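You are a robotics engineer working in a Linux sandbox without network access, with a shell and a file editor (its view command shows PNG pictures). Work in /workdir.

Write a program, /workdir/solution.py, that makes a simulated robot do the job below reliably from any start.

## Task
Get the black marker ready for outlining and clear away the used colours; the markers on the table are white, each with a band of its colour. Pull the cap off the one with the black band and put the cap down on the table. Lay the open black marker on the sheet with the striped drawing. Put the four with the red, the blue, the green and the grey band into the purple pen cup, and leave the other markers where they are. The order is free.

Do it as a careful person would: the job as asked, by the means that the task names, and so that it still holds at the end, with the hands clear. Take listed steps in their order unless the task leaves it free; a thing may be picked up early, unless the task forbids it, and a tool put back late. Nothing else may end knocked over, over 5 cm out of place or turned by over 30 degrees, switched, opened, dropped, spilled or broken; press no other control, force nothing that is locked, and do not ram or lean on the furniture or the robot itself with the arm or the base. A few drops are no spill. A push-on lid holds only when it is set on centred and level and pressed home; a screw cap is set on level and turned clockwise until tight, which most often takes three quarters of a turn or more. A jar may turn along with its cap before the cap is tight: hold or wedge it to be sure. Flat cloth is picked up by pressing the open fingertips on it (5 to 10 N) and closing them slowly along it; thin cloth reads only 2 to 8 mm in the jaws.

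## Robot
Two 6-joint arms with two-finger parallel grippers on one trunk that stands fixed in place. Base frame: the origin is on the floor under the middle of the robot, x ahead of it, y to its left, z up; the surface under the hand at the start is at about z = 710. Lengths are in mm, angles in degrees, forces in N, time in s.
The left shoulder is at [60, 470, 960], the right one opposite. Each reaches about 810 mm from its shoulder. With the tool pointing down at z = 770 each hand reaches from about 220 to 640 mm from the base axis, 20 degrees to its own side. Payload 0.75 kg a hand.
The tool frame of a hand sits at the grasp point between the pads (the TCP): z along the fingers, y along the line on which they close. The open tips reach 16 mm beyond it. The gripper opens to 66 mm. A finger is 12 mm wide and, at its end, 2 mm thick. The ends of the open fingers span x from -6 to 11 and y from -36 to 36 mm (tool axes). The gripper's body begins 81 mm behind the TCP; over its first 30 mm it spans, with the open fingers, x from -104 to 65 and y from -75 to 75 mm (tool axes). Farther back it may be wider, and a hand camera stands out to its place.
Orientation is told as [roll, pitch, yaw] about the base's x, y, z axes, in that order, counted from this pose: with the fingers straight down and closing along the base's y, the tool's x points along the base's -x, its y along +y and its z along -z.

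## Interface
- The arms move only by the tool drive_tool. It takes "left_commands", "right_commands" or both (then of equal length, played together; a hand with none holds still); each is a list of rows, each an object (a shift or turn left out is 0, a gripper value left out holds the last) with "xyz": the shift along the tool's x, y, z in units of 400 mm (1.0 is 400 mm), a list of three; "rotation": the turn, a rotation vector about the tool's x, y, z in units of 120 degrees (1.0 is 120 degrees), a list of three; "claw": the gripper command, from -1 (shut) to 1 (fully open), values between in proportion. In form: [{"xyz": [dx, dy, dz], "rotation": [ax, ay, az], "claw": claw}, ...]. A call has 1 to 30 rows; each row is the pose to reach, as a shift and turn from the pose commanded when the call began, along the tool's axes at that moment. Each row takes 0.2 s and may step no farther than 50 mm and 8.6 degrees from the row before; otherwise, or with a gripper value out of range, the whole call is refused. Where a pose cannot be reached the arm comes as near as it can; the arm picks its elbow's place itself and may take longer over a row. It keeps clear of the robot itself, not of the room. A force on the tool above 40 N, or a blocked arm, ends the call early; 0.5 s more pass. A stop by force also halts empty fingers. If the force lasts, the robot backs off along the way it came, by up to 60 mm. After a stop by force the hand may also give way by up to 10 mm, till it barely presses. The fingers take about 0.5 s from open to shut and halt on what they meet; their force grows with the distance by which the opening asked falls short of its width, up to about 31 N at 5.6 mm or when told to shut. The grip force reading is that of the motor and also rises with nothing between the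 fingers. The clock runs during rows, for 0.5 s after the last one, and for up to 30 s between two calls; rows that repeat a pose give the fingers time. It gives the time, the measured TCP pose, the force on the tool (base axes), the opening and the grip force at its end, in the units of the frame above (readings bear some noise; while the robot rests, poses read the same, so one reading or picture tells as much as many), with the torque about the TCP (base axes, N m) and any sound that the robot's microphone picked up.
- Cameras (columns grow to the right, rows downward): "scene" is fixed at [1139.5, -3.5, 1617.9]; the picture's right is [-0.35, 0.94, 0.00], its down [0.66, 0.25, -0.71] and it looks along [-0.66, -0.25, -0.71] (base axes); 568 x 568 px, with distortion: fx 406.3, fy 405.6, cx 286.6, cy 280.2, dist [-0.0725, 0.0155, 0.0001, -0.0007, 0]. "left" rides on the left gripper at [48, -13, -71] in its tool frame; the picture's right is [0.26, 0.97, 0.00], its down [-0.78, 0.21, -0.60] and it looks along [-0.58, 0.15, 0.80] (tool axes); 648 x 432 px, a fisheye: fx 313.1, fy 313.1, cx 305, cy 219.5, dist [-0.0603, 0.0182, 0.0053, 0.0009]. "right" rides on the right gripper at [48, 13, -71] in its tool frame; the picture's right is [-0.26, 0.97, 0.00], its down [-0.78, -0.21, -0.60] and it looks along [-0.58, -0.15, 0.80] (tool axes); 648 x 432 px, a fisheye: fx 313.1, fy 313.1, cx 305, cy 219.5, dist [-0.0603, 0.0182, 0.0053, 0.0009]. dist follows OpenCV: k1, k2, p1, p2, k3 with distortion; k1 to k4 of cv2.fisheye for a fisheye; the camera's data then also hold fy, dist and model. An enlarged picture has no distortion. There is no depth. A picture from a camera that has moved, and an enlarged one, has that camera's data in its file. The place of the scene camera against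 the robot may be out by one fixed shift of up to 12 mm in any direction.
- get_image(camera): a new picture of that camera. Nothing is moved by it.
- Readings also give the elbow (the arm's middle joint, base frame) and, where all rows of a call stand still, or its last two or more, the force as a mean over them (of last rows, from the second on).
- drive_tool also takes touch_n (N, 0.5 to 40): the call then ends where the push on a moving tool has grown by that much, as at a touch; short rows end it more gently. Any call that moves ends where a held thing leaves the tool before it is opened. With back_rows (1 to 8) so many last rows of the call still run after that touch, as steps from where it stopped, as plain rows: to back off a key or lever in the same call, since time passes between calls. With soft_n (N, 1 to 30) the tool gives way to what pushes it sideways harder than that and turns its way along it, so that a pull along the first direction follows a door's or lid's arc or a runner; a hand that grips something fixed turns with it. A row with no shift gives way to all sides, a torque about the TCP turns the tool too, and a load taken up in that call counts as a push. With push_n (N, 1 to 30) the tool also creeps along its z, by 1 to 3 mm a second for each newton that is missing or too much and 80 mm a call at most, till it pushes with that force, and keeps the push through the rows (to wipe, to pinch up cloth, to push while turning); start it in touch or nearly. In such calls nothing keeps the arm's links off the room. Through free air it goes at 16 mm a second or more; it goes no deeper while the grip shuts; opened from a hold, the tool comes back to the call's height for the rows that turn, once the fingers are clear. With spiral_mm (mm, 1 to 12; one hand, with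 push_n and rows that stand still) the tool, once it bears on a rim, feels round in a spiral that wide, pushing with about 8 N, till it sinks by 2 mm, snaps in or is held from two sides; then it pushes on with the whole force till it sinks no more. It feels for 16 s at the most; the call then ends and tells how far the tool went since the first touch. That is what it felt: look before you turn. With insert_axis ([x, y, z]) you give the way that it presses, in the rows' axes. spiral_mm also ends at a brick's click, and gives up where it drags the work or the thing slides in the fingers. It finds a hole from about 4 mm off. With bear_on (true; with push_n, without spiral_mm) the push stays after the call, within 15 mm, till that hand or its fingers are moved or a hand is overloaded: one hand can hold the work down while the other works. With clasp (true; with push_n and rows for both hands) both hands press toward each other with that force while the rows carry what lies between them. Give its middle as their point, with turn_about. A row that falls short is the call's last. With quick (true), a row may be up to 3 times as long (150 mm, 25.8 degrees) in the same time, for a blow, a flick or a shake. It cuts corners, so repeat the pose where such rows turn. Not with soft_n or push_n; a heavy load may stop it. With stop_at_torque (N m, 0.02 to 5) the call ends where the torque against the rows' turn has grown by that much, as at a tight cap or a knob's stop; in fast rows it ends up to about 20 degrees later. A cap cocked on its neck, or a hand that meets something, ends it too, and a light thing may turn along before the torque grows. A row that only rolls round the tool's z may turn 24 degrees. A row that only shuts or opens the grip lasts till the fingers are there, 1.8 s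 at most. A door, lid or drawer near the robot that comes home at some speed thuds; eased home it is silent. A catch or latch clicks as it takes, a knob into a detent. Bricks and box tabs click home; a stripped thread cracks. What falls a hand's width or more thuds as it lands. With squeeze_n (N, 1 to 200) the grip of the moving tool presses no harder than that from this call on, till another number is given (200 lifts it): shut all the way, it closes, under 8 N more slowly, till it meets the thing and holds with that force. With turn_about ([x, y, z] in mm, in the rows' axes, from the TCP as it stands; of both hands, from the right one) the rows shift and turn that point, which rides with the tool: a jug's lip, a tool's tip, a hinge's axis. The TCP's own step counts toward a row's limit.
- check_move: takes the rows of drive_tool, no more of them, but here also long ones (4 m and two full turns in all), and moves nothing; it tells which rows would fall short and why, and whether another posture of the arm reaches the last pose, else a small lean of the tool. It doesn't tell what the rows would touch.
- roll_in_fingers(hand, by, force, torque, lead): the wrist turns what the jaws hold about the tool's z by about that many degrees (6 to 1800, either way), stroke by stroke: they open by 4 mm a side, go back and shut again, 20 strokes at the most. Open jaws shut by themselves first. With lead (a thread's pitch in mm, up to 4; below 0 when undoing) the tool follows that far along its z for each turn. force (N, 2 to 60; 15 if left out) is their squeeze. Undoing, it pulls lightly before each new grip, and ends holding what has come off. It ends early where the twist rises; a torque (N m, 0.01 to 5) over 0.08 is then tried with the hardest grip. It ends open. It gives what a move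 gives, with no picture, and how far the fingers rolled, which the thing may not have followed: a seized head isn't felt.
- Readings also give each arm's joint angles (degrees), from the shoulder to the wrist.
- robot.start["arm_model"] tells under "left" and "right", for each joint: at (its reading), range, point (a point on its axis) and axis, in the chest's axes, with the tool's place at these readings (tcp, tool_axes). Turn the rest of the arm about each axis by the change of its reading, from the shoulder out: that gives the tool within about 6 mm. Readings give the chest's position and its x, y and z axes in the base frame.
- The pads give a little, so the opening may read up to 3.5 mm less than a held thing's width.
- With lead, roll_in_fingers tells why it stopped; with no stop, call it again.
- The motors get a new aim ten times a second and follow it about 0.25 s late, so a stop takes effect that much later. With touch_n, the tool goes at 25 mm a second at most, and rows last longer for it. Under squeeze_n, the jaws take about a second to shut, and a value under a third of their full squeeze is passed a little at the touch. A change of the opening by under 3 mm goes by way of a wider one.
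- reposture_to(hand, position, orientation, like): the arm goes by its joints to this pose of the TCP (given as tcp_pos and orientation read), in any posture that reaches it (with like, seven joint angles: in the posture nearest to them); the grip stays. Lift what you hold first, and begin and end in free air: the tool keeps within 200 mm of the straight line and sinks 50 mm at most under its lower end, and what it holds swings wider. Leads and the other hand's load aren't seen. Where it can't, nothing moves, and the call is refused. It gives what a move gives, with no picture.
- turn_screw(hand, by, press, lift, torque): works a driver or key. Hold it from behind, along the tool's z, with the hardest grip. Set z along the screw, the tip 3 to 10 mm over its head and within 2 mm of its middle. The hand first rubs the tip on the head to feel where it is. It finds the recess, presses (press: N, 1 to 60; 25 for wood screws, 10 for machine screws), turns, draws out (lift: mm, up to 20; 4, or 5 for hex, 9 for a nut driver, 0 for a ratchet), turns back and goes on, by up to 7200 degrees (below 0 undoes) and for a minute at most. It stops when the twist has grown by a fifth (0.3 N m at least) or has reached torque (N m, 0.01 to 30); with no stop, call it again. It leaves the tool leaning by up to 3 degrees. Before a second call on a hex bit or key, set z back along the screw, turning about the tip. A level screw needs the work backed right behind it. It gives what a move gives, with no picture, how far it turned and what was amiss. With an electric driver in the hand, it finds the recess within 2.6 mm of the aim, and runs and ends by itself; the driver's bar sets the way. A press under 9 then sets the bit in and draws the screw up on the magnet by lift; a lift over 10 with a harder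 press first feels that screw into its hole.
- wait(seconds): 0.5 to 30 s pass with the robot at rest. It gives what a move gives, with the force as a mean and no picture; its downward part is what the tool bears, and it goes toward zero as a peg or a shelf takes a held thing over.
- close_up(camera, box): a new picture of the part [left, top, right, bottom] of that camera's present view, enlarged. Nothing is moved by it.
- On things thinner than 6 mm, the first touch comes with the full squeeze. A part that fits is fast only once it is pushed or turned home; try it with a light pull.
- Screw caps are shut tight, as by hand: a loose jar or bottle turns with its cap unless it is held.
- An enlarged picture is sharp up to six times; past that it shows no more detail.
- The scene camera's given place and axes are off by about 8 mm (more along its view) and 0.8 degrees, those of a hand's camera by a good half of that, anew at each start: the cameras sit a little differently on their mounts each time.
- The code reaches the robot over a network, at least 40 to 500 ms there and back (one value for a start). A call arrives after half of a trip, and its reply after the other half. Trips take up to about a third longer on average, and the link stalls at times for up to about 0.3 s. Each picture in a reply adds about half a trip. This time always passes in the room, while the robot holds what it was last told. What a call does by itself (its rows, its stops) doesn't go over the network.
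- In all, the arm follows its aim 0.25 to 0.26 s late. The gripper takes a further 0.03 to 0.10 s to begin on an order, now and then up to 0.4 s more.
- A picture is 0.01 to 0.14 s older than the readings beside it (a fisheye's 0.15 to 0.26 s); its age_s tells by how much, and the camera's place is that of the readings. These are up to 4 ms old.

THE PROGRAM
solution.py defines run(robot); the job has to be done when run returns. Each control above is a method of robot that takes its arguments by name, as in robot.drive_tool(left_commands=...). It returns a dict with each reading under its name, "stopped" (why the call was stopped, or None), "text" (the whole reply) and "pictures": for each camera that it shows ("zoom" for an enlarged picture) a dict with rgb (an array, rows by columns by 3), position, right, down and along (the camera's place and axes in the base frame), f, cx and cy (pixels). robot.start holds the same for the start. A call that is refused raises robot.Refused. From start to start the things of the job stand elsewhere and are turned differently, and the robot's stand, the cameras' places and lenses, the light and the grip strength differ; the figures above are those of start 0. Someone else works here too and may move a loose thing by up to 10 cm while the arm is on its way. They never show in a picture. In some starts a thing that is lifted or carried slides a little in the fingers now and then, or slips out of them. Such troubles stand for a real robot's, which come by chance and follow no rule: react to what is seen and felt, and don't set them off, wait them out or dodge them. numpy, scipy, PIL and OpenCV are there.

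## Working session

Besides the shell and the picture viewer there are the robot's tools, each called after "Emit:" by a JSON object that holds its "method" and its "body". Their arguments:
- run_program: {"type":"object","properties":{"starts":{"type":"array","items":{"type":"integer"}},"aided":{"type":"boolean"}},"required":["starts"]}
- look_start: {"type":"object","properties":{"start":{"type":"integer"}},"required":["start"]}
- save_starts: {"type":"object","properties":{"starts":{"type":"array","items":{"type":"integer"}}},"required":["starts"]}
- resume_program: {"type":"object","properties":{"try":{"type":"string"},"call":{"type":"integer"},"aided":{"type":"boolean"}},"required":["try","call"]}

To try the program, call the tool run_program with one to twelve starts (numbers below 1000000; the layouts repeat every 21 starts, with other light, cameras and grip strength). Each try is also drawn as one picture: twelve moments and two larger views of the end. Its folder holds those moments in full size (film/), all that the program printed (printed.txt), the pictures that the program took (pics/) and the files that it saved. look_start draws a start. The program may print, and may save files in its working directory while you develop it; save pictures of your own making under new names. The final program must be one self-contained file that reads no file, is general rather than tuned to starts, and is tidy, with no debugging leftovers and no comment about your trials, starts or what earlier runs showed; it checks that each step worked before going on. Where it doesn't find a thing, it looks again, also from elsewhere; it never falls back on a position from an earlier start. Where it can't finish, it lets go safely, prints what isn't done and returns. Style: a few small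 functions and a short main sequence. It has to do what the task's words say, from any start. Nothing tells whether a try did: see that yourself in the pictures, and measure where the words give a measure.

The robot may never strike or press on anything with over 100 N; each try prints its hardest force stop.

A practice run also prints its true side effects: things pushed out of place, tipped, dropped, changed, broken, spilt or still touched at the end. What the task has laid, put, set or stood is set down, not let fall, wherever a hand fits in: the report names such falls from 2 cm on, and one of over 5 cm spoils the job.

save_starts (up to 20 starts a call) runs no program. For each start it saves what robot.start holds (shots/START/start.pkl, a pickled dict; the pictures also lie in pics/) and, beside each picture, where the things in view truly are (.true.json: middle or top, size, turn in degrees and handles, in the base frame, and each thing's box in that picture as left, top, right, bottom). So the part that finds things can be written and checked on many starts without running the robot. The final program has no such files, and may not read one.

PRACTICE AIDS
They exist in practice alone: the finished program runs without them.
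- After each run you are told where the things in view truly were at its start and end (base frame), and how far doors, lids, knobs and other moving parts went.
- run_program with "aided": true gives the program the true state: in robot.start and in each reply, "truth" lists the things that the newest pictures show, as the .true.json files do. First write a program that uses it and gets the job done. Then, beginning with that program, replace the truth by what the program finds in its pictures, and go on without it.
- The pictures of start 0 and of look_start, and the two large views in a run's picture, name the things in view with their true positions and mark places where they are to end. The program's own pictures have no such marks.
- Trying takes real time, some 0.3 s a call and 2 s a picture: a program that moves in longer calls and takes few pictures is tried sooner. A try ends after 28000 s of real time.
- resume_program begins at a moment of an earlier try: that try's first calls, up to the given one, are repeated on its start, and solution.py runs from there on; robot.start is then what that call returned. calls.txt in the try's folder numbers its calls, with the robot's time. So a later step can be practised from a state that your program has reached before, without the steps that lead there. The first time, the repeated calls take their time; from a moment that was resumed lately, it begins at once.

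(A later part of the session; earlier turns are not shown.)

```bash
cd /workdir; cat src/c_plan.py
```

```text
# ---------------------------------------------------------------- planning

@dataclass
class World:
    markers: list
    cup: np.ndarray = None       # middle of its foot
    sheet: np.ndarray = None     # pose
    table: np.ndarray = None     # x and y of places that are known to be table
    cap: np.ndarray = None       # where the black cap was left
    put: set = field(default_factory=set)    # the colours that were set down where they belong
    last: dict = field(default_factory=dict)     # where a thing was last seen or handled

    def take_in(self, found):
        """Know of these markers; an earlier one that is not among them may be covered, and is still in the way."""
        colours = {m.colour for m in found if m.colour}
        self.markers = found + [replace(m, colour=None) for m in self.markers
                                if m.colour not in colours and not any(map(m.overlaps, found))]

    def others(self, marker):
        return [m for m in self.markers if marker is None or m.colour != marker.colour]

    def resting(self, marker):
        """The marker in space: where it seems to cross others it lies on them, and so nearer to the eye."""
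        places, needed = np.linspace(TAIL, TIP, 45), np.zeros(45)
        for other in self.others(marker):
            needed[KDTree(other.points()).query(marker.at(places))[0] < 5.5] = THICKNESS
        middle, slope = min(((needed - slope * (places - MIDDLE)).max(), slope) for slope in np.arange(-20, 21) / 100)
        ends = np.array([0, TAIL])
        rays = marker.eye - marker.at(ends)
        band, tail = marker.at(ends) + rays * ((middle + slope * (ends - MIDDLE)) / rays[:, 2])[:, None]
        return replace(marker, band=band, way=unit(band - tail))

    def inset(self, points):
        """How far inside the known table each of these points lies."""
        edges = ConvexHull(self.table).equations
        return -(points[..., :2] @ edges[:, :2].T + edges[:, 2]).max(-1)

    def on_sheet(self, points, margin):
        """Whether each of these points lies over the sheet, taken so much wider."""
        return (np.abs(apply(np.linalg.inv(self.sheet), points)[:, :2]) < np.divide(SHEET, 2) + margin).all(1)

    def obstacles(self, without=None):
        """Balls (x, y, z, radius) that the hands must keep out of."""
        parts = [(m.points(), 7) for m in self.others(without)]
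        parts.append(([[PLATFORM[0], y, PLATFORM[1]] for y in range(-600, 601, 20)], 15))
        if self.cap is not None:
            parts.append(([self.cap], 18))
        if self.cup is not None:
            parts += [(circle(self.cup + z * UP, CUP_FOOT + z / 8, 16), 10) for z in range(10, 131, 20)]
        return np.concatenate([np.c_[points, np.full(len(points), radius)] for points, radius in parts])


@dataclass
class Grasp:
    """A hold across a marker at a place; the fingers tilt toward the free end."""
    hand: str
    place: float
    free_end: float
    tilt: float
    roll: float
    opening: float = 26.
    cost: float = 0.

    def pose(self, marker):
        free = marker.way * np.sign(self.free_end)
        return self.holding(marker.at(self.place), free, unit(np.cross(UP, free)), self.roll)

    def holding(self, point, free, across, roll=0):
        R = np.c_[-free, across, np.cross(-free, across)] @ rot([1, 0, 0], roll) @ rot([0, 1, 0], -self.tilt)
        return pose(R, point - R @ [1, 0, 11 + abs(self.tilt) / 12])

    def over_cup(self, foot, way, lean):
        """The pose that has the free end at foot and the top leaning away from the hand."""
        up = rot(np.cross(UP, way), lean) @ UP
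        return self.holding(foot + abs(self.free_end - self.place) * up, -up, -np.cross(UP, way))


def backed(T, by):
    return shifted(T, -by * T[:3, 2])


def hand_boxes(gap):
    """Fingers, rail, camera, housing and wrist as pairs of opposite corners in the tool frame."""
    y = gap / 2
    return np.array([[[-8, -y - 6, 5], [10, y + 6, 17]], [[-15, -y - 15, -20], [17, y + 15, 5]],
                     [[-27, -y - 24, -81], [27, y + 24, -20]], [[-25, -75, -110], [25, 75, -81]],
                     [[25, -30, -100], [65, 30, -68]], [[-104, -28, -150], [-25, 28, -98]],
                     [[-38, -45, -240], [38, 45, -110]]])


def hand_points(gap):
    return np.array([p for low, high in hand_boxes(gap) for p in product(*np.linspace(low, high, 3).T)])


def clearance(poses, gap, obstacles):
    boxes = hand_boxes(gap)
    points = np.array([apply(np.linalg.inv(T), obstacles[:, :3]) for T in poses])[:, :, None]
    outside = np.maximum(np.maximum(boxes[:, 0] - points, points - boxes[:, 1]), 0)
    return (np.linalg.norm(outside, axis=3).min((0, 2)) - obstacles[:, 3]).min()


def fitted(grasp, marker, obstacles):
    """The grasp with its opening and cost at this marker, or None where it is out of reach or has no room."""
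    T = grasp.pose(marker)
    path = [shifted(T, height * UP) for height in (0, 30, 65, 100)]
    room = joint_room(grasp.hand, path[::2])
    if room > 2:
        for opening in (36, 26, 21)[abs(grasp.roll) > 15:]:
            free = clearance(path, opening, obstacles)
            if free > 2:
                cost = (abs(grasp.tilt - 22) / 15 + (grasp.roll / 9) ** 2 + ((36 - opening) / 9) ** 2
                        + max(0, 10 - room) / 3 + max(0, 12 - free) / 4)
                return replace(grasp, opening=opening, cost=cost)
    return None


def grasps(marker, obstacles, hands, holds, tilts, rolls=(0, -12, 12)):
    """The ways to take this marker, the best first."""
    options = [fitted(Grasp(hand, *hold, tilt, roll), marker, obstacles)
               for hand, hold, tilt, roll in product(hands, holds, tilts, rolls) if abs(tilt) + abs(roll) < STEEPEST]
    return sorted((g for g in options if g), key=lambda g: g.cost)


def way_inland(grasp, marker, world):
    """The shift, first up and then level, that takes the held marker low and away from the table's edge."""
    obstacles = world.obstacles(marker)
    shifts = np.vstack([30 * UP, *(circle(height * UP, far) for height, far in product((30, 65), (40, 80, 120)))])
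    inset = world.inset(marker.at([grasp.place, MIDDLE]) + shifts[:, None]).min(1)
    gains = np.minimum(inset, INLAND) - np.linalg.norm(shifts, axis=1) / 5 - shifts[:, 2] / 5
    for i in np.argsort(-gains)[:np.sum(gains > gains[0])]:
        steps = np.linspace(shifts[i] * UP, shifts[i], 7)[1:]
        path, swept = [shifted(grasp.pose(marker), s) for s in steps], np.vstack(marker.points() + steps[:, None])
        if (joint_room(grasp.hand, path) > 2 and clearance(path, 14, obstacles) > 10
                and (KDTree(swept).query(obstacles[:, :3])[0] - obstacles[:, 3]).min() > 15):
            return shifts[i]
    return shifts[0]


def cup_path(grasp, cup, way, lean):
    """The poses over the cup and at its bottom."""
    return [grasp.over_cup(foot, way, lean) for foot in (cup + 150 * UP, cup + 18 * UP - 19 * way)]


def cup_entry(grasp, world):
    """The best (cost, way, lean) to bring the held marker into the cup, or None."""
    options, obstacles = [], World([]).obstacles()
    for angle, lean in product(range(-150, 151, 15), (15, 5)):
        path = cup_path(grasp, world.cup, heading(angle), lean)
        room = joint_room(grasp.hand, path)
        if room > 2 and grasp.tilt + lean > 20 and clearance(path, 26, obstacles) > 10:
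            cost = abs(angle) / 90 + (15 - lean) / 10 + max(0, 12 - room) / 3 + max(0, 35 - grasp.tilt - lean) / 10
            options.append((cost, heading(angle), lean))
    return min(options, key=itemgetter(0), default=None)


def plan_clearing(marker, world):
    """(cost, grasp) for the best grasp that also reaches into the cup, or None."""
    options = []
    for grasp in grasps(marker, world.obstacles(marker), HANDS, (BY_CAP, BY_TAIL), (12, 22, 32, 40)):
        if not options or grasp.cost < min(o[0] for o in options):
            entry = cup_entry(grasp, world)
            options += [(grasp.cost + entry[0], grasp)] if entry else []
    return min(options, key=itemgetter(0), default=None)


def plan_uncapping(marker, world):
    """(cost, barrel grasp, cap grasp) for the two hands at the marker where it lies, or None."""
    reach = max(np.linalg.norm((marker.at(MIDDLE) - shoulder)[:2]) for shoulder in SHOULDER.values())
    if reach > 740 or world.on_sheet(marker.at([TAIL, TIP + PULL]), 0).any():
        return None
    options, obstacles, tilts = [], world.obstacles(marker), (22, 32, 40)
    holder = min(HANDS, key=lambda hand: np.linalg.norm(world.sheet[:3, 3] - SHOULDER[hand]))
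    caps = grasps(marker, obstacles, [hand for hand in HANDS if hand != holder], [BY_CAP], tilts)
    for cap in caps[:4]:
        if fitted(cap, replace(marker, band=marker.at(PULL)), obstacles):
            busy = apply(cap.pose(marker), hand_points(cap.opening))
            crowded = np.r_[obstacles, np.c_[busy, np.full(len(busy), 25)]]
            options += [(barrel.cost + cap.cost, barrel, cap)
                        for barrel in grasps(marker, crowded, [holder], [BY_TAIL], tilts)]
    return min(options, key=itemgetter(0), default=None)


def free_spots(marker, world):
    """Poses of the marker on bare table, from the middle between the arms outward."""
    things = np.r_[world.obstacles(marker)[:, :3], sheet_points(world.sheet, .95)]
    spots = [replace(marker, band=np.array([x, y, AXIS]), way=heading(a)) for x, y, a in product(
        np.arange(*AREA[:, 0], 25), np.arange(-300, 301, 25), range(0, 360, 20))]
    points = np.array([spot.at(np.linspace(TAIL, TIP + PULL, 12))[:, :2] for spot in spots])
    free = (world.inset(points).min(1) > 15) & (KDTree(things[:, :2]).query(points)[0].min(1) > 28)
    return sorted(compress(spots, free), key=lambda spot: np.linalg.norm(spot.at(MIDDLE) - [400, 0, AXIS]))


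def astray(spot):
    """How a marker may come to lie that is laid at this spot."""
    return [replace(spot, band=spot.band + 5 * heading(a), way=rot(UP, turn) @ spot.way)
            for a, turn in ((45, 5), (135, -5), (225, 5), (315, -5))]


def best_spot(picks, marker, world, plan_next):
    """(grasp, spot) to lay the marker with one of these grasps where plan_next finds a way on, or None."""
    obstacles, options = world.obstacles(marker), []
    for spot in free_spots(marker, world) if picks else []:
        ways = [(pick.cost + laying.cost, pick) for pick in picks if (laying := fitted(pick, spot, obstacles))]
        if ways and not spot.lies_like(marker) and (plan := plan_next(spot, world)):
            cost, pick = min(ways, key=itemgetter(0))
            near_edge = max(0, 80 - world.inset(spot.at([TAIL, TIP + PULL])).min()) / 8
            narrow = 4 * sum(plan_next(near, world) is None for near in astray(spot))
            options.append((cost + 2 * plan[0] + near_edge + narrow, pick, spot))
        if options and min(o[0] for o in options) < 4 + len(options) / 5:
            break
    return min(options, key=itemgetter(0))[1:] if options else None


def plan_shift(marker, world, plan_next):
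    """The best (grasp, spot) with a usual hold, else with any, else with one that may brush a neighbour; or None."""
    uncapped = marker.colour == 'black' and world.cap is not None
    for holds, slack in (((*BY_BARREL, BY_CAP), 0), (ANYHOW, 0), (ANYHOW, 6)):
        picks = grasps(marker, world.obstacles(marker) - [0, 0, 0, slack], HANDS,
                       [hold for hold in holds if hold[0] < 0 or not uncapped],
                       (-35, -25, -12, 0, 12, 22, 32, 40, 47), range(-33, 34, 11))
        if plan := best_spot(picks[:36], marker, world, plan_next):
            return plan
    return None


def sheet_spot(grasp, marker, world):
    """(cost, spot) in the middle of the sheet that this grasp reaches best, or None."""
    options, obstacles = [], world.obstacles(marker)
    for way in circle(0, 1):
        spot = replace(marker, band=np.r_[world.sheet[:2, 3], AXIS] + 35 * way, way=way)
        if laying := fitted(grasp, spot, obstacles):
            options.append((laying.cost + abs(way @ world.sheet[:3, 1]), spot))
    return min(options, key=itemgetter(0), default=None)


def plan_laying(marker, world):
    """(cost, grasp) for the best grasp of the open marker that also reaches the sheet, or None."""
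    options = [(grasp.cost + spot[0], grasp)
               for grasp in grasps(marker, world.obstacles(marker), HANDS, BY_BARREL, (0, 12, 22, 32, 40))[:20]
               if (spot := sheet_spot(grasp, marker, world))]
    return min(options, key=itemgetter(0), default=None)


def look_poses(grasp, marker, world):
    """Poses from which the hand's camera looks along the marker, first from the end that the hand is to take."""
    holds = sorted(((44, TAIL), (-44, TIP)), key=lambda hold: hold[1] != grasp.free_end)
    poses = [backed(Grasp(grasp.hand, *hold, tilt, 0).pose(marker), 75 + 2 * tilt)
             for hold, tilt in product(holds, (12, 25, 0, 40))]
    return [T for T in poses if joint_room(grasp.hand, [T]) > 2 and clearance([T], 66, world.obstacles()) > 15]


def viewpoints(hand, target, count, steepest=.5):
    """Tool poses from which the hand's camera sees the target, as unlike each other as they can be."""
    poses = []
    for yaw, tilt, spin, distance in product(range(0, 360, 30), (0, 20, 40), range(0, 360, 45), (260, 360, 460)):
        R = rot(UP, yaw) @ rot([0, 1, 0], -tilt) @ DOWN @ rot(UP, spin)
        sight = R @ unit([-.33, 0, 1])
        T = pose(R, target - distance * sight - R @ [48, 0, -71])
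        if -sight[2] > steepest and T[2, 3] > HIGH + 20 and min(T[0, 3], backed(T, WRIST)[0, 3]) > 230:
            poses.append(T)
    q = np.reshape([joints(hand, T) for T in poses], (-1, 6))
    easy = ((q - JOINT_LOW).min(1) > 8) & ((JOINT_HIGH - q).min(1) > 8) & (np.abs(q[:, 3]) < 100) & (q[:, 2] > 50)
    poses, q = np.array(poses)[easy], q[easy] * [3, 3, 3, 1, 1, 1]
    if not len(q):
        return []
    chosen = [np.argmin(np.linalg.norm(q - q.mean(0), axis=1))]
    while len(chosen) < min(count, len(q)):
        chosen.append(np.argmax(np.linalg.norm(q[:, None] - q[chosen], axis=2).min(1)))
    return poses[sorted(chosen, key=lambda i: q[i, 5])]
```

```bash
cd /workdir; cat src/a_geom.py src/b_see.py
```

```text
"""Uncap the black marker, lay it on the striped drawing and put four used markers into the pen cup."""
from dataclasses import dataclass, field, replace
from functools import partial
from itertools import compress, product
from operator import itemgetter

import cv2
import numpy as np
from scipy import ndimage
from scipy.optimize import least_squares
from scipy.spatial import ConvexHull, KDTree
from scipy.spatial.transform import Rotation

HANDS = ('left', 'right')
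USED = ('blue', 'grey', 'red', 'green')
UP = np.array([0., 0., 1.])
TABLE = 710.
THICKNESS = 12.                  # of a marker
AXIS = TABLE + THICKNESS / 2     # height of a lying marker's axis
TAIL, MIDDLE, TIP = -96., -30., 36.    # places on a marker, counted from its band toward the cap
CUP_FOOT, CUP_RIM, CUP_HEIGHT = 33., 43., 98.
SHEET = (297., 210.)
BY_CAP, BY_TAIL = (21., TAIL), (-76., TIP)     # holds: a place on the marker and the end that is left free
BY_BARREL = ((-4., TAIL), (-20., TAIL), (-40., TIP), (-58., TIP), BY_TAIL)
ANYHOW = tuple(product((28., 19., -4., -22., -40., -58., -76., -86.), (TAIL, TIP)))
STEEPEST = 69.                   # tilt and roll together, beyond which the hand's body would meet the table
PULL = 45.                       # how far the cap is drawn
INLAND = 100.                    # what falls this far from the table's edge stays on the table
HIGH = TABLE + 150               # clear of all that stands on the table
AREA = np.array([[190., -560.], [720., 560.]])    # the part of the table within reach
PLATFORM = (160., 835.)          # x and z of the edge that the arms stand behind
# A band against the white beside it, in log colour: brightness, red over green, blue over green.
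BANDS = {'black': (-1.45, 0, .03), 'blue': (-.41, -.2, .37), 'red': (-.88, 1.11, -.03),
         'green': (-.88, -1.2, -.15), 'grey': (-.24, -.01, -.02)}

SHOULDER = {'left': np.array([60., 470., 960.]), 'right': np.array([60., -470., 960.])}
UPPER_ARM, FOREARM, WRIST, CROOK = 305.9, 300., 200., 11.3
FLANGE = np.array([[0., 0, 1], [0, 1, 0], [-1, 0, 0]])
JOINT_LOW = np.array([-170, -60, 36, -170, 14, -170])
JOINT_HIGH = np.array([170, 68, 150, 170, 122, 170])
DOWN = np.diag([-1., 1., -1.])


class Trouble(Exception):
    """A step did not work; the job goes on after a fresh look."""


class Stopped(Trouble):
    """The robot ended a move early."""


class Hopeless(Trouble):
    """Another go at the step would change nothing."""


# ---------------------------------------------------------------- geometry

def unit(v):
    return np.asarray(v, float) / np.linalg.norm(v)


def rot(axis, degrees):
    return cv2.Rodrigues(unit(axis) * np.radians(degrees))[0]


def heading(degrees):
    return np.array([np.cos(np.radians(degrees)), np.sin(np.radians(degrees)), 0.])


def pose(R, p):
    T = np.eye(4)
    T[:3, :3], T[:3, 3] = R, p
    return T


def apply(T, points):
    return np.asarray(points) @ T[:3, :3].T + T[:3, 3]


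def shifted(T, by):
    return pose(T[:3, :3], T[:3, 3] + by)


def circle(centre, radius, n=24):
    return centre + radius * np.array([heading(a) for a in np.arange(n) * 360 / n])


def forward(hand, q):
    """Tool pose for the six joint angles."""
    a, b = np.radians([q[1] + CROOK, q[1] + q[2]])
    wrist = rot(UP, q[0]) @ [UPPER_ARM * np.sin(a) + FOREARM * np.sin(b), 0,
                             UPPER_ARM * np.cos(a) + FOREARM * np.cos(b)]
    R = (rot(UP, q[0]) @ rot([0, 1, 0], q[1] + q[2] - 90)
         @ Rotation.from_euler('XYX', q[3:], degrees=True).as_matrix() @ FLANGE)
    return pose(R, SHOULDER[hand] + wrist + WRIST * R[:, 2])


def joints(hand, T):
    """The six joint angles for a tool pose, with the elbow up."""
    def corner(a, b, c):
        return np.degrees(np.arccos(np.clip((a * a + b * b - c * c) / (2 * a * b), -1, 1)))
    x, y, z = T[:3, 3] - WRIST * T[:3, 2] - SHOULDER[hand]
    span, turn = np.sqrt(x * x + y * y + z * z), np.degrees(np.arctan2(y, x))
    lift = np.degrees(np.arccos(z / span)) - corner(UPPER_ARM, span, FOREARM) - CROOK
    bend = 180 - corner(UPPER_ARM, FOREARM, span) + CROOK
    W = (rot(UP, turn) @ rot([0, 1, 0], lift + bend - 90)).T @ T[:3, :3] @ FLANGE.T
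    wrist = np.arctan2([W[1, 0], np.hypot(W[0, 1], W[0, 2]), W[0, 1]], [-W[2, 0], W[0, 0], W[0, 2]])
    return np.array([turn, lift, bend, *np.degrees(wrist)])


def joint_room(hand, poses):
    """Degrees left to the nearest joint limit over these poses."""
    q = np.array([joints(hand, T) for T in poses])
    return min((q - JOINT_LOW).min(), (JOINT_HIGH - q).min())


# ---------------------------------------------------------------- seeing

@dataclass
class Marker:
    colour: str          # None for the ones that stay
    band: np.ndarray     # middle of the band
    way: np.ndarray      # from the tail toward the cap
    eye: np.ndarray      # where it was seen from

    def at(self, s):
        return self.band + np.multiply.outer(s, self.way)

    def points(self):
        return self.at(np.linspace(TAIL + 4, TIP - 4, 18))

    def height(self, s):
        """How far it is off the table at this place."""
        return self.at(s)[2] - AXIS

    def lies_flat(self):
        return self.height(MIDDLE) < 1

    def overlaps(self, other):
        return (np.linalg.norm(self.points()[:, None] - other.points(), axis=2).min(1) < 9).mean() > .3

    def lies_like(self, other):
        return np.linalg.norm(self.band - other.band) < 15 and self.way @ other.way > .985


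def project(cam, points):
    X = (np.asarray(points, float) - cam['position']) @ np.array([cam['right'], cam['down'], cam['along']]).T
    xy = X[..., :2] / np.maximum(X[..., 2:], 1e-3)
    r = np.linalg.norm(xy, axis=-1, keepdims=True) + 1e-9
    k = cam.get('dist')
    if cam.get('model') == 'fisheye':
        xy = xy * np.arctan(r) / r * np.polyval([*k[::-1], 1], np.arctan(r) ** 2)
    elif k is not None:
        xy = xy * np.polyval([k[4], k[1], k[0], 1], np.minimum(r * r, 2))
    return xy * [cam['f'], cam.get('fy', cam['f'])] + [cam['cx'], cam['cy']]


def hidden(cam):
    return cam.get('hidden', np.zeros(cam['rgb'].shape[:2], bool))


def top_view(cams, low, high):
    """The pictures as one map of the table, a pixel a millimetre: log colour and, fourth, whether it was seen."""
    size = np.round(np.subtract(high, low)).astype(int)[:2]
    x, y = np.meshgrid(*[low[i] + np.arange(2 * size[i]) / 2 - .25 for i in (0, 1)])
    points = np.dstack([x, y, np.full_like(x, AXIS)])
    total = 0
    for cam in cams:
        weight = ndimage.distance_transform_edt(np.pad(~hidden(cam), 1))[1:-1, 1:-1]
        picture = np.dstack([cam['rgb'] * weight[..., None], weight]).astype(np.float32)
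        total = total + cv2.remap(picture, project(cam, points).astype(np.float32), None, cv2.INTER_LINEAR)
    total = cv2.resize(total, tuple(size), interpolation=cv2.INTER_AREA)
    seen = total[..., 3] > .5
    nearest = ndimage.distance_transform_edt(~seen, return_distances=False, return_indices=True)
    rgb = (total[..., :3] / (total[..., 3:] + 1e-6))[tuple(nearest)]
    return np.dstack([np.log(rgb + 8), seen]).astype(np.float32)


def rod_evidence(view):
    """High on a light ridge between two edges that runs along the rows."""
    def beside(a, d):
        return np.roll(a, -d, 0)
    light = cv2.blur(view @ np.float32([1 / 3, 1 / 3, 1 / 3, 0]), (22, 1))
    edge = cv2.blur(cv2.dilate(np.abs(beside(light, 1) - beside(light, -1)), np.ones((3, 1))), (1, 3))
    dark, bright = cv2.erode(light, np.ones((5, 1))), cv2.dilate(light, np.ones((7, 1)))
    best = 0
    for r in (6, 8, 10):
        ridge = bright - np.maximum(beside(dark, -r - 1), beside(dark, r + 1))
        best = np.maximum(best, ridge * np.sqrt(beside(edge, -r) * beside(edge, r)))
    return np.sqrt(best) * (cv2.blur(view[..., 3], (22, 9)) > .9)


def marker_guesses(view):
    """Pixels and directions at which a plain rod has a band, the likeliest first."""
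    extent, guesses = np.array(view.shape[1::-1]), []
    for angle in range(0, 180, 4):
        R = rot(UP, angle)[:2, :2]
        size = (np.abs(R) @ extent + [100, 20]).astype(int)
        A = np.c_[R, extent / 2 - R @ size / 2]
        turned = cv2.warpAffine(view, A, tuple(size), flags=cv2.INTER_LINEAR | cv2.WARP_INVERSE_MAP)
        rod, colour = rod_evidence(turned), cv2.blur(turned, (11, 9))
        for sign in (1, -1):
            v, u = np.nonzero(np.minimum.reduce([np.roll(rod, -sign * s, 1) for s in (-22, -48, -76)]) > .015)

            def along(a, *places):
                return np.stack([a[v, (u + sign * s) % size[0]] for s in places])
            white, band = along(colour, 14, -17, -32, -47, -62, -77)[..., :3], colour[v, u, :3]
            dip = np.linalg.norm(np.maximum(white[:3] - band, 0), axis=2).min(0)
            white[0] = np.where(dip[:, None] > .8, white[1], white[0])      # a black one may have no cap
            uneven = np.abs(white - np.median(white, 0)).mean((0, 2))
            plain = np.ptp(white - white.mean(2, keepdims=True), axis=0).max(1) < .14
            score = along(rod, 20, -22, -48, -76).prod(0) ** .125 * dip / (.04 + uneven) * plain
            peaks = np.zeros(rod.shape, np.float32)
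            peaks[v, u] = score
            for i in np.flatnonzero((peaks[v, u] >= cv2.dilate(peaks, np.ones((9, 15)))[v, u]) & (score > .6)):
                guesses.append((score[i], A @ [u[i], v[i], 1], sign * R[:, 0]))
    return [g[1:] for g in sorted(guesses, key=lambda g: -g[0])]


def strip(view, p, way, first, last, half):
    """The part of a map that lies along a marker, the marker's axis in the middle row."""
    A = np.c_[way, [-way[1], way[0]]]
    return cv2.warpAffine(view, np.c_[A, p + A @ [first, -half]], (last - first + 1, 2 * half + 1),
                          flags=cv2.INTER_LINEAR | cv2.WARP_INVERSE_MAP, borderMode=cv2.BORDER_REPLICATE)


def centre_marker(view, p, way):
    """Turn a guess till its edges are sharpest, and put it on the middle of the band."""
    def sharpness(w):
        return np.abs(np.diff(strip(view, p, w, -85, 28, 9)[..., :3].mean((1, 2)))).sum()
    for _ in range(2):
        way = max((rot(UP, a)[:2, :2] @ way for a in np.arange(-4, 4.1, .5)), key=sharpness)
        near = strip(view, p, way, -24, 24, 11)[..., :3]
        change = near - np.median(np.r_['1', near[:, :14], near[:, -14:]], 1, keepdims=True)
        band = np.median(change[8:15, 21:28], (0, 1))
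        depth = change @ unit(band + 1e-6)
        alike = np.clip(2 * depth / np.linalg.norm(band + 1e-6), 0, 1) * (depth > .9 * np.linalg.norm(change, axis=2))
        fit = cv2.blur(alike, (13, 13))[6:17, 18:31]
        across, along = ndimage.center_of_mass(np.maximum(fit - .85 * fit.max(), 0) + 1e-9)
        p = p + (along - 6) * way + (across - 5) * np.array([-way[1], way[0]])
    return p, way


def band_colour(view, p, way, uncapped):
    """The band's colour against the white, or None where this is no plain white rod with a band."""
    def slopes(part):
        return np.diff(cv2.blur(part[..., :3].mean(2), (9, 1)), axis=0)

    def hue(part):
        return (part[..., :3] - part[..., :3].mean(2, keepdims=True))[5:-5].mean(0)

    def stain(part):
        return np.percentile(np.linalg.norm(hue(part) - np.median(hue(barrel), 0), axis=1), 90)

    def likeness(part):
        return (profile @ slopes(part) / (np.linalg.norm(slopes(part), axis=0) * np.linalg.norm(profile) + 1e-9)).mean()

    def share(part):
        return (profile @ slopes(part)).mean() / (profile @ profile + 1e-9)
    barrel, cap, beyond = (strip(view, p, way, *ends, 8) for ends in ((-85, -11), (11, 27), (-126, -108)))
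    profile = np.median(slopes(barrel), 1)
    rod = np.abs(profile).sum() > .45 and stain(barrel) < .1 and share(beyond) < .5 and barrel[4:-4, :, 3].mean() > .9
    capped = likeness(cap) > .3 and stain(cap) < .15
    line = strip(view, p, way, -32, 22, 3)[..., :3].mean(0)
    r, g, b = line[29:36].mean(0) - np.mean([line[:22].mean(0), line[42:].mean(0)][:1 + capped], 0)
    colour = np.array([(r + g + b) / 3, r - g, b - g])
    FEAT[:] = likeness(barrel), np.abs(profile).sum(), stain(barrel), likeness(cap), share(cap), stain(cap), share(beyond), likeness(beyond), (r + g + b) / 3
    name = colour_name(colour)
    if name == 'grey':                       # so faint that a shadow can pass for it
        capped = capped and likeness(cap) > .65 and share(cap) > .45
    if uncapped and name == 'black':         # it may lie on stripes
        return colour if rod and likeness(barrel) > .65 else None
    banded = min(r, g, b) < -.1 and (name or np.ptp([r, g, b]) > .15)
    return colour if rod and capped and banded and likeness(barrel) > .8 else None


FEAT = []  # note
def colour_name(colour):
    for name, known in BANDS.items():
        strength = colour @ known / np.dot(known, known)
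        if (.7 if name == 'black' else .45) < strength < 1.8 and unit(colour) @ unit(known) > .94:
            return name
    return None


def find_markers(view, low, eye, uncapped):
    """The markers in a map whose corner lies at low, the clearest first; the black one may be uncapped."""
    found, tested = [], 0

    def flat(p, way, name=None):
        return Marker(name, np.r_[p + low[:2], AXIS], np.r_[way, 0], eye)

    def taken(p, way):
        return any(map(flat(p, way).overlaps, found))
    for p, way in marker_guesses(view):
        if tested < 120 and not taken(p, way):
            tested += 1
            p, way = centre_marker(view, p, way)
            colour = band_colour(view, p, way, uncapped)
            if colour is not None and not taken(p, way):
                marker = flat(p, way, colour_name(colour))
                marker.feat = list(FEAT)
                sight = eye - marker.band
                marker.band = marker.at(5 * (sight @ marker.way) / sight[2])    # the band's top was seen
                found.append(marker)
    return found


def cup_outline(foot):
    return np.r_[circle(foot, CUP_FOOT, 48), circle(foot + CUP_HEIGHT * UP, CUP_RIM, 48)]


def find_cup(cam):
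    """The middle of the cup's foot, from the outline of a large purple patch and the purple next to it."""
    def outline(foot):
        return (project(cam, cup_outline(foot)) @ ways.T).max(0)

    def misfit(foot):
        return np.r_[((ends * ways).sum(1) - outline(foot))[clear], foot[2] - TABLE] * scale
    r, g, b = np.log(cv2.GaussianBlur(cam['rgb'], (0, 0), 1) + 8.).transpose(2, 0, 1)
    magenta = (r + b) / 2 - g
    purple = (magenta > .24) & (np.abs(r - b) < .3 + magenta / 2) & ~hidden(cam)
    pixels, labels = np.argwhere(purple)[:, ::-1], ndimage.label(ndimage.binary_dilation(purple))[0][purple]
    blind = ndimage.binary_dilation(hidden(cam), iterations=3, border_value=1)
    places = np.array(list(product(*[np.arange(*AREA[:, i], 10) for i in (0, 1)], [TABLE])))
    middles, ways = project(cam, places + CUP_HEIGHT / 2 * UP), circle(0, 1)[:, :2]
    for label in np.argsort(-np.bincount(labels, minlength=1))[:3]:
        patch = labels == label
        if patch.sum() < 150:
            break
        guess = places[np.argmin(np.linalg.norm(middles - pixels[patch].mean(0), axis=1))]
        scale = np.linalg.norm(guess + CUP_HEIGHT / 2 * UP - cam['position']) / cam['f']
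        for margin in (14, 6, 0):
            ends = pixels[patch][np.argmax(pixels[patch] @ ways.T, 0)]
            clear = ~blind[ends[:, 1], ends[:, 0]]
            fit = least_squares(misfit, guess, loss='soft_l1')
            patch = (labels == label) | (pixels @ ways.T < outline(fit.x) + margin / scale).all(1)
        if clear.sum() >= 10 and np.abs(fit.fun).mean() < 2 + scale and np.linalg.norm(fit.x - guess) < 60:
            return np.r_[fit.x[:2], TABLE]
    return None


def in_line_with_cup(point, eye, cup):
    """Whether what seems to lie at this point may stand in the cup instead."""
    ray = point + np.outer(np.arange(40, 111, 10), (eye - point) / (eye - point)[2])
    return np.linalg.norm((ray - cup)[:, :2], axis=1).min() < CUP_RIM + 8


def find_sheet(view, low):
    """The pose of the sheet: the rectangle that holds the most of the stripes and of the paper's lilac tint."""
    hue, seen = view[..., [0, 2]] - view[..., 1:2], view[..., 3]
    striped = cv2.blur(np.float32(hue - cv2.blur(hue, (21, 21)) < -.15), (31, 31)).min(2) > .12
    tint = hue.mean(2) - np.median(hue.mean(2)[seen > 0])
    paper = np.where(tint < .2, np.clip(tint / .03 - 1, -1, 1), 0)
    evidence = np.float32(np.where(striped & (cv2.blur(tint, (21, 21)) < .25), 3, paper) * seen)
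    evidence = cv2.resize(evidence, None, fx=.25, fy=.25, interpolation=cv2.INTER_AREA)
    best = (.45, None)
    for angle in range(0, 180, 4):
        window = np.zeros((101, 101), np.float32)
        cv2.fillConvexPoly(window, np.int32(cv2.boxPoints(((50, 50), np.divide(SHEET, 4), angle))), 1)
        score = cv2.filter2D(evidence, -1, window / window.sum(), borderType=cv2.BORDER_CONSTANT)
        _, top, _, place = cv2.minMaxLoc(score)
        if top > best[0]:
            best = (top, pose(rot(UP, angle), [*(np.add(place, .5) * 4 + low[:2]), TABLE]))
    return best[1]


def sheet_points(sheet, share=1.):
    """A grid over this share of the sheet's length and width."""
    grid = product(np.linspace(-.5, .5, 16) * share, repeat=2)
    return apply(sheet, [[x * SHEET[0], y * SHEET[1], 6] for x, y in grid])


def bare_table(view, low, things):
    """Points of the plain stretches that no edge parts from the space between these things."""
    edges = cv2.morphologyEx(cv2.GaussianBlur(view, (0, 0), 1.5), cv2.MORPH_GRADIENT, np.ones((3, 3))).max(2) > .03
    labels, _ = ndimage.label(ndimage.distance_transform_edt(~edges * view[..., 3]) > 12)
    between = cv2.fillConvexPoly(np.zeros(labels.shape, np.uint8), cv2.convexHull(np.int32(things - low)), 1)
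    chosen = np.unique(labels[cv2.erode(between, np.ones((41, 41))) > 0])
    points = np.argwhere(np.isin(labels, chosen[chosen > 0])[::10, ::10])[:, ::-1] * 10 + low
    return points[KDTree(things).query(points)[0] < 160]
```

```bash
cd /workdir; cat src/d_act.py
```

```text
# ---------------------------------------------------------------- the robot

def camera_pose(cam):
    return pose(np.c_[cam['right'], cam['down'], cam['along']], cam['position'])


def placed(cam, T):
    return dict(cam, right=T[:3, 0], down=T[:3, 1], along=T[:3, 2], position=T[:3, 3])


def nudge(x):
    return pose(Rotation.from_rotvec(x[3:], degrees=True).as_matrix(), x[:3])


class Arm:
    """One arm in true poses: its errors are six joint offsets and the shift and turn of its camera."""

    def __init__(self, robot, hand, readings):
        self.robot, self.hand, self.readings = robot, hand, readings
        self.errors = np.zeros(12)
        self.held = None             # the grasp, and the marker as it lay
        self.heard = ''

    def read(self, name):
        return self.readings[f'{self.hand}_{name}']

    def read_pose(self):
        R = Rotation.from_euler('xyz', self.read('orientation'), degrees=True).as_matrix()
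        return pose(R @ DOWN, self.read('tcp_pos'))

    def pose(self):
        return forward(self.hand, joints(self.hand, self.read_pose()) + self.errors[:6])

    def holds(self):
        return 6 < self.read('finger_gap') < 17

    def drive(self, rows):
        reply = self.robot.drive_tool(**{f'{self.hand}_commands': rows})
        self.readings.update(reply)
        self.heard += str(reply.get('heard', ''))
        if self.held and not self.holds():
            self.held = None
            raise Trouble(f'the marker slipped out of the {self.hand} hand')
        if reply['stopped']:
            raise Stopped(f'the {self.hand} arm {reply["stopped"]}')

    def follow(self, path):
        """Go through these poses from where the hand is, in rows that are short enough."""
        def step(A, B):
            D = np.linalg.inv(A) @ B
            return np.r_[D[:3, 3], Rotation.from_matrix(D[:3, :3]).as_rotvec(degrees=True)]
        poses = [self.read_pose()]
        for T in path:
            start = poses[-1]
            d = step(start, forward(self.hand, joints(self.hand, T) - self.errors[:6]))
            n = int(max(np.linalg.norm(d[:3]) / 35, np.linalg.norm(d[3:]) / 7)) + 1
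            poses += [start @ nudge(d * i / n) for i in range(1, n + 1)]
        for i in range(0, len(poses) - 1, 20):
            steps = [step(poses[i], T) for T in poses[i + 1:i + 21]]
            self.drive([{'xyz': list(d[:3] / 400), 'rotation': list(d[3:] / 120)} for d in steps])

    def settle(self, T, within=2.):
        for _ in range(4):
            self.follow([T])
            miss = np.linalg.norm(self.pose()[:3, 3] - T[:3, 3])
            if miss < within:
                return
        note('unsettled', self.pose()[:3, 3] - T[:3, 3], within, joints(self.hand, T), self.read('joint angles'))
        if miss > 20:
            raise Trouble(f'the {self.hand} hand did not get to its place')

    def travel(self, T, cup=None):
        """Go by the joints and high over the table; with the cup's place given, high only near the cup."""
        body = hand_points(self.read('finger_gap'))
        if self.held:
            grasp, marker = self.held
            body = np.r_[body, apply(np.linalg.inv(grasp.pose(marker)), marker.points())]

        def above(P):
            points = apply(P, body)
            away = 0 if cup is None else np.linalg.norm(points[:, :2] - cup[:2], axis=1) - 160
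            floor = HIGH - np.clip(np.minimum(away, points[:, 0] - PLATFORM[0] - 40), 0, 100)
            return shifted(P, max(0, (floor - points[:, 2]).max()) * UP)
        for tries_left in (2, 1, 0):
            first, last = joints(self.hand, above(self.pose())), joints(self.hand, above(T))
            n = int(np.abs(last - first).sum() / 7) + 2
            try:
                self.follow([above(forward(self.hand, q)) for q in np.linspace(first, last, n)])
                return self.settle(T, 5.)
            except Stopped:          # the friction of a stretched arm can read like a push
                if not tries_left or self.read('joint angles')[3] > 70:
                    raise

    def rise(self, by):
        self.follow([shifted(self.pose(), by * UP)])

    def ease_off(self, by):
        """Creep up till the joints' friction gives and the hand has truly risen by this much."""
        goal = self.pose()[2, 3] + by
        hs = []  # note
        for _ in range(25):
            if self.pose()[2, 3] >= goal:
                break
            self.rise(1)
            hs.append(self.pose()[2, 3] - goal + by)  # note
        note('ease', np.array(hs), self.read('force'))

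    def lower(self, top, bottom, step):
        """Go down from top toward bottom till the hand is there or rests on something; return the height left."""
        self.settle(top)
        slope = (top - bottom)[:3, 3] / (top - bottom)[2, 3]
        heights, friction = [self.pose()[2, 3] - bottom[2, 3]], [4., 11.]
        pushes = []  # note
        while heights[-1] > 1.5:
            aim = bottom[:3, 3] + slope * max(heights[-1] - step, 0)
            self.follow([pose(bottom[:3, :3], [*(aim + self.pose()[:3, 3])[:2] / 2, aim[2]])])
            heights.append(self.pose()[2, 3] - bottom[2, 3])
            push = self.read('force')[2]
            pushes.append(push)  # note
            if heights[-2] - heights[-1] > 1:        # only a moving arm shows its whole friction
                friction.append(push)
            if push > max(np.median(friction), 4) + 4 or len(heights) > 8 and heights[-9] - heights[-1] < 1.2:
                self.rise(5)
                break
        note('lower', np.array(heights[-5:]), np.array(pushes[-4:]), self.pose()[:3, 3] - bottom[:3, 3], self.read('force'))
        return heights[-1]

    def jaws(self, opening):
        start = self.read('finger_gap')
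        self.drive([{'claw': float(np.clip(gap / 33 - 1, -1, 1))} for gap in np.linspace(start, opening, 5)[1:]])

    def park(self):
        """Fold the arm back over the platform, out of the scene camera's view of the table."""
        inward = -70 if self.hand == 'left' else 70
        T = forward(self.hand, [inward, -30, 115, 0, 85, 0])
        if np.linalg.norm(self.pose()[:3, 3] - T[:3, 3]) > 30:
            self.travel(T)

    def picture(self, box=None):
        """A picture from the hand's camera at rest and at its true place, with the fingers marked as hidden."""
        self.readings.update(self.robot.wait(seconds=.8))
        if box is None:
            cam = self.robot.get_image(camera=self.hand)['pictures'][self.hand]
        else:
            cam = self.robot.close_up(camera=self.hand, box=box)['pictures']['zoom']
        T = self.pose()
        cam = placed(cam, T @ nudge(self.errors[6:]) @ np.linalg.inv(self.read_pose()) @ camera_pose(cam))
        mask = np.zeros(cam['rgb'].shape[:2], np.uint8)
        for side, back in product((-1, 1), range(0, 88, 8)):
            corners = [[1 + a * (6 + .3 * d), side * (self.read('finger_gap') / 2 + b * min(2 + .36 * d, 24)), 17 - d]
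                       for a, b, d in product((-1, 1), (0, 1), (back, back + 8))]
            outline = np.clip(project(cam, apply(T, corners)), -9999, 9999).astype(np.int32)
            cv2.fillConvexPoly(mask, cv2.convexHull(outline), 1)
        cam['hidden'] = cv2.dilate(mask, np.ones((25, 25))) > 0
        if box is None:
            v, u = np.indices(mask.shape)
            cam['hidden'] |= np.hypot(u - cam['cx'], v - cam['cy']) > .98 * cam['f']
        return cam


class Scene:
    """The fixed camera; its errors are a shift and a turn."""

    def __init__(self, robot):
        self.robot, self.errors = robot, np.zeros(6)

    def corrected(self, cam):
        T = camera_pose(cam)
        return placed(cam, pose(nudge(self.errors)[:3, :3] @ T[:3, :3], T[:3, 3] + self.errors[:3]))

    def picture(self):
        return self.corrected(self.robot.get_image(camera='scene')['pictures']['scene'])

    def close_up(self, whole, points, margin):
        pixels, size = project(whole, points), np.array(whole['rgb'].shape[1::-1]) - 1
        half = np.ptp(pixels, axis=0).max() / 2 + margin
        middle = np.clip((pixels.min(0) + pixels.max(0)) / 2, half, size - half)
        box = [int(edge) for edge in (*(middle - half), *(middle + half))]
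        return self.corrected(self.robot.close_up(camera='scene', box=box)['pictures']['zoom'])

    def table(self):
        """The camera's place, and a map of the table made from enlarged pictures."""
        whole, tile = self.picture(), (AREA[1] - AREA[0]) / [2, 4]
        corners = np.array([[*(AREA[0] + c * tile), AXIS] for c in product((0, 1), (0, 1))])
        parts = [self.close_up(whole, corners + [*(index * tile), 0], 3) for index in product(range(2), range(4))]
        return whole['position'], top_view(parts, *AREA)

    def cup(self):
        whole = self.picture()
        rough = find_cup(whole)
        return None if rough is None else find_cup(self.close_up(whole, cup_outline(rough), 25))


class Rig:
    """The scene camera, both arms and what is known of the table."""

    def __init__(self, robot):
        readings = dict(robot.start)
        self.arms = {hand: Arm(robot, hand, readings) for hand in HANDS}
        self.robot, self.scene, self.world = robot, Scene(robot), World([])

    def park(self):
        for arm in self.arms.values():
            arm.park()


# ---------------------------------------------------------------- calibration

def features(view):
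    """Places and descriptors of the details that lie flat on the table, which leaves out the cup."""
    magenta = cv2.blur(view[..., [0, 2]].mean(2) - view[..., 1], (21, 21)) > .25
    usable = cv2.erode(np.uint8(view[..., 3]), np.ones((9, 9))) > cv2.dilate(np.uint8(magenta), np.ones((21, 21)))
    grey = np.uint8(np.clip(np.exp(view[..., :3]).mean(2), 0, 255))
    keys, descriptors = cv2.SIFT_create(contrastThreshold=.012).detectAndCompute(grey, np.uint8(usable))
    return np.array([[*(key.pt + AREA[0]), AXIS] for key in keys]), descriptors


def matched(first, second):
    """The places of the same details in two maps."""
    if min(len(first[0]), len(second[0])) > 10:
        pairs = [(first[0][m.queryIdx], second[0][m.trainIdx])
                 for m, other in cv2.BFMatcher().knnMatch(first[1], second[1], k=2) if m.distance < .8 * other.distance]
        pairs = np.array([(a, b) for a, b in pairs if np.linalg.norm(a - b) < 130])
        if len(pairs) > 10:
            agree = cv2.estimateAffine2D(pairs[:, 0, :2].copy(), pairs[:, 1, :2].copy(), ransacReprojThreshold=3)[1]
            if agree is not None and agree.sum() > 10:
                return pairs[agree.ravel() > 0]
    return np.zeros((0, 2, 3))


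def fit_errors(sights, eye):
    """The errors of the scene camera and both arms under which all saw the details at the same places."""
    def landing(origin, ways):
        return (origin + ways * (TABLE + 2 - origin[2]) / ways[:, 2:])[:, :2]

    def misfit(x):
        errors, parts = dict(zip(HANDS, x[6:].reshape(2, 12))), []
        for hand, T, camera, pairs in sights:
            true = forward(hand, joints(hand, T) + errors[hand][:6]) @ nudge(errors[hand][6:]) @ np.linalg.inv(T)
            origin = apply(true, camera)
            parts.append(landing(origin, apply(true, pairs[:, 0]) - origin)
                         - landing(eye + x[:3], (pairs[:, 1] - eye) @ nudge(x[:6])[:3, :3].T))
        return np.r_[np.concatenate(parts).ravel(), 2 * x / usual]
    usual = np.r_[np.repeat([8, .8], 3), np.tile(np.repeat([.7, 2, 4.5, .4], 3), 2)]
    fit = least_squares(misfit, np.zeros(30), loss='soft_l1', x_scale=usual)
    return fit.x, np.abs(fit.fun).mean()


def calibrate(rig):
    """Let both hands and the scene camera look at the same details, and take out their errors."""
    rig.park()
    eye, view = rig.scene.table()
    before, sights = features(view), []
    if not len(before[0]):
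        raise Trouble('the scene camera sees no details on the table')
    for arm in rig.arms.values():
        for T in viewpoints(arm.hand, np.median(before[0], axis=0), 7):
            arm.travel(T)
            cam = arm.picture([130, 0, 480, 300])
            pairs = matched(features(top_view([cam], *AREA)), before)
            if len(pairs):
                sights.append((arm.hand, arm.pose(), cam['position'], pairs))
        arm.park()
    again = matched(before, features(rig.scene.table()[1]))
    if len(again) < len(before[0]) / 4 or np.abs(again[:, 0] - again[:, 1]).mean() > 1:
        raise Trouble('something was moved while the cameras were compared')
    if any(sum(sight[0] == hand for sight in sights) < 4 for hand in HANDS):
        raise Trouble('the hands see too few of the details on the table')
    errors, misfit = fit_errors(sights, eye)
    note('calibration', errors, misfit, [len(s[3]) for s in sights], len(again), len(before[0]))
    if misfit > .8:
        raise Trouble('the cameras do not agree')
    rig.scene.errors, rig.arms['left'].errors, rig.arms['right'].errors = np.split(errors, [6, 18])
    return True
```

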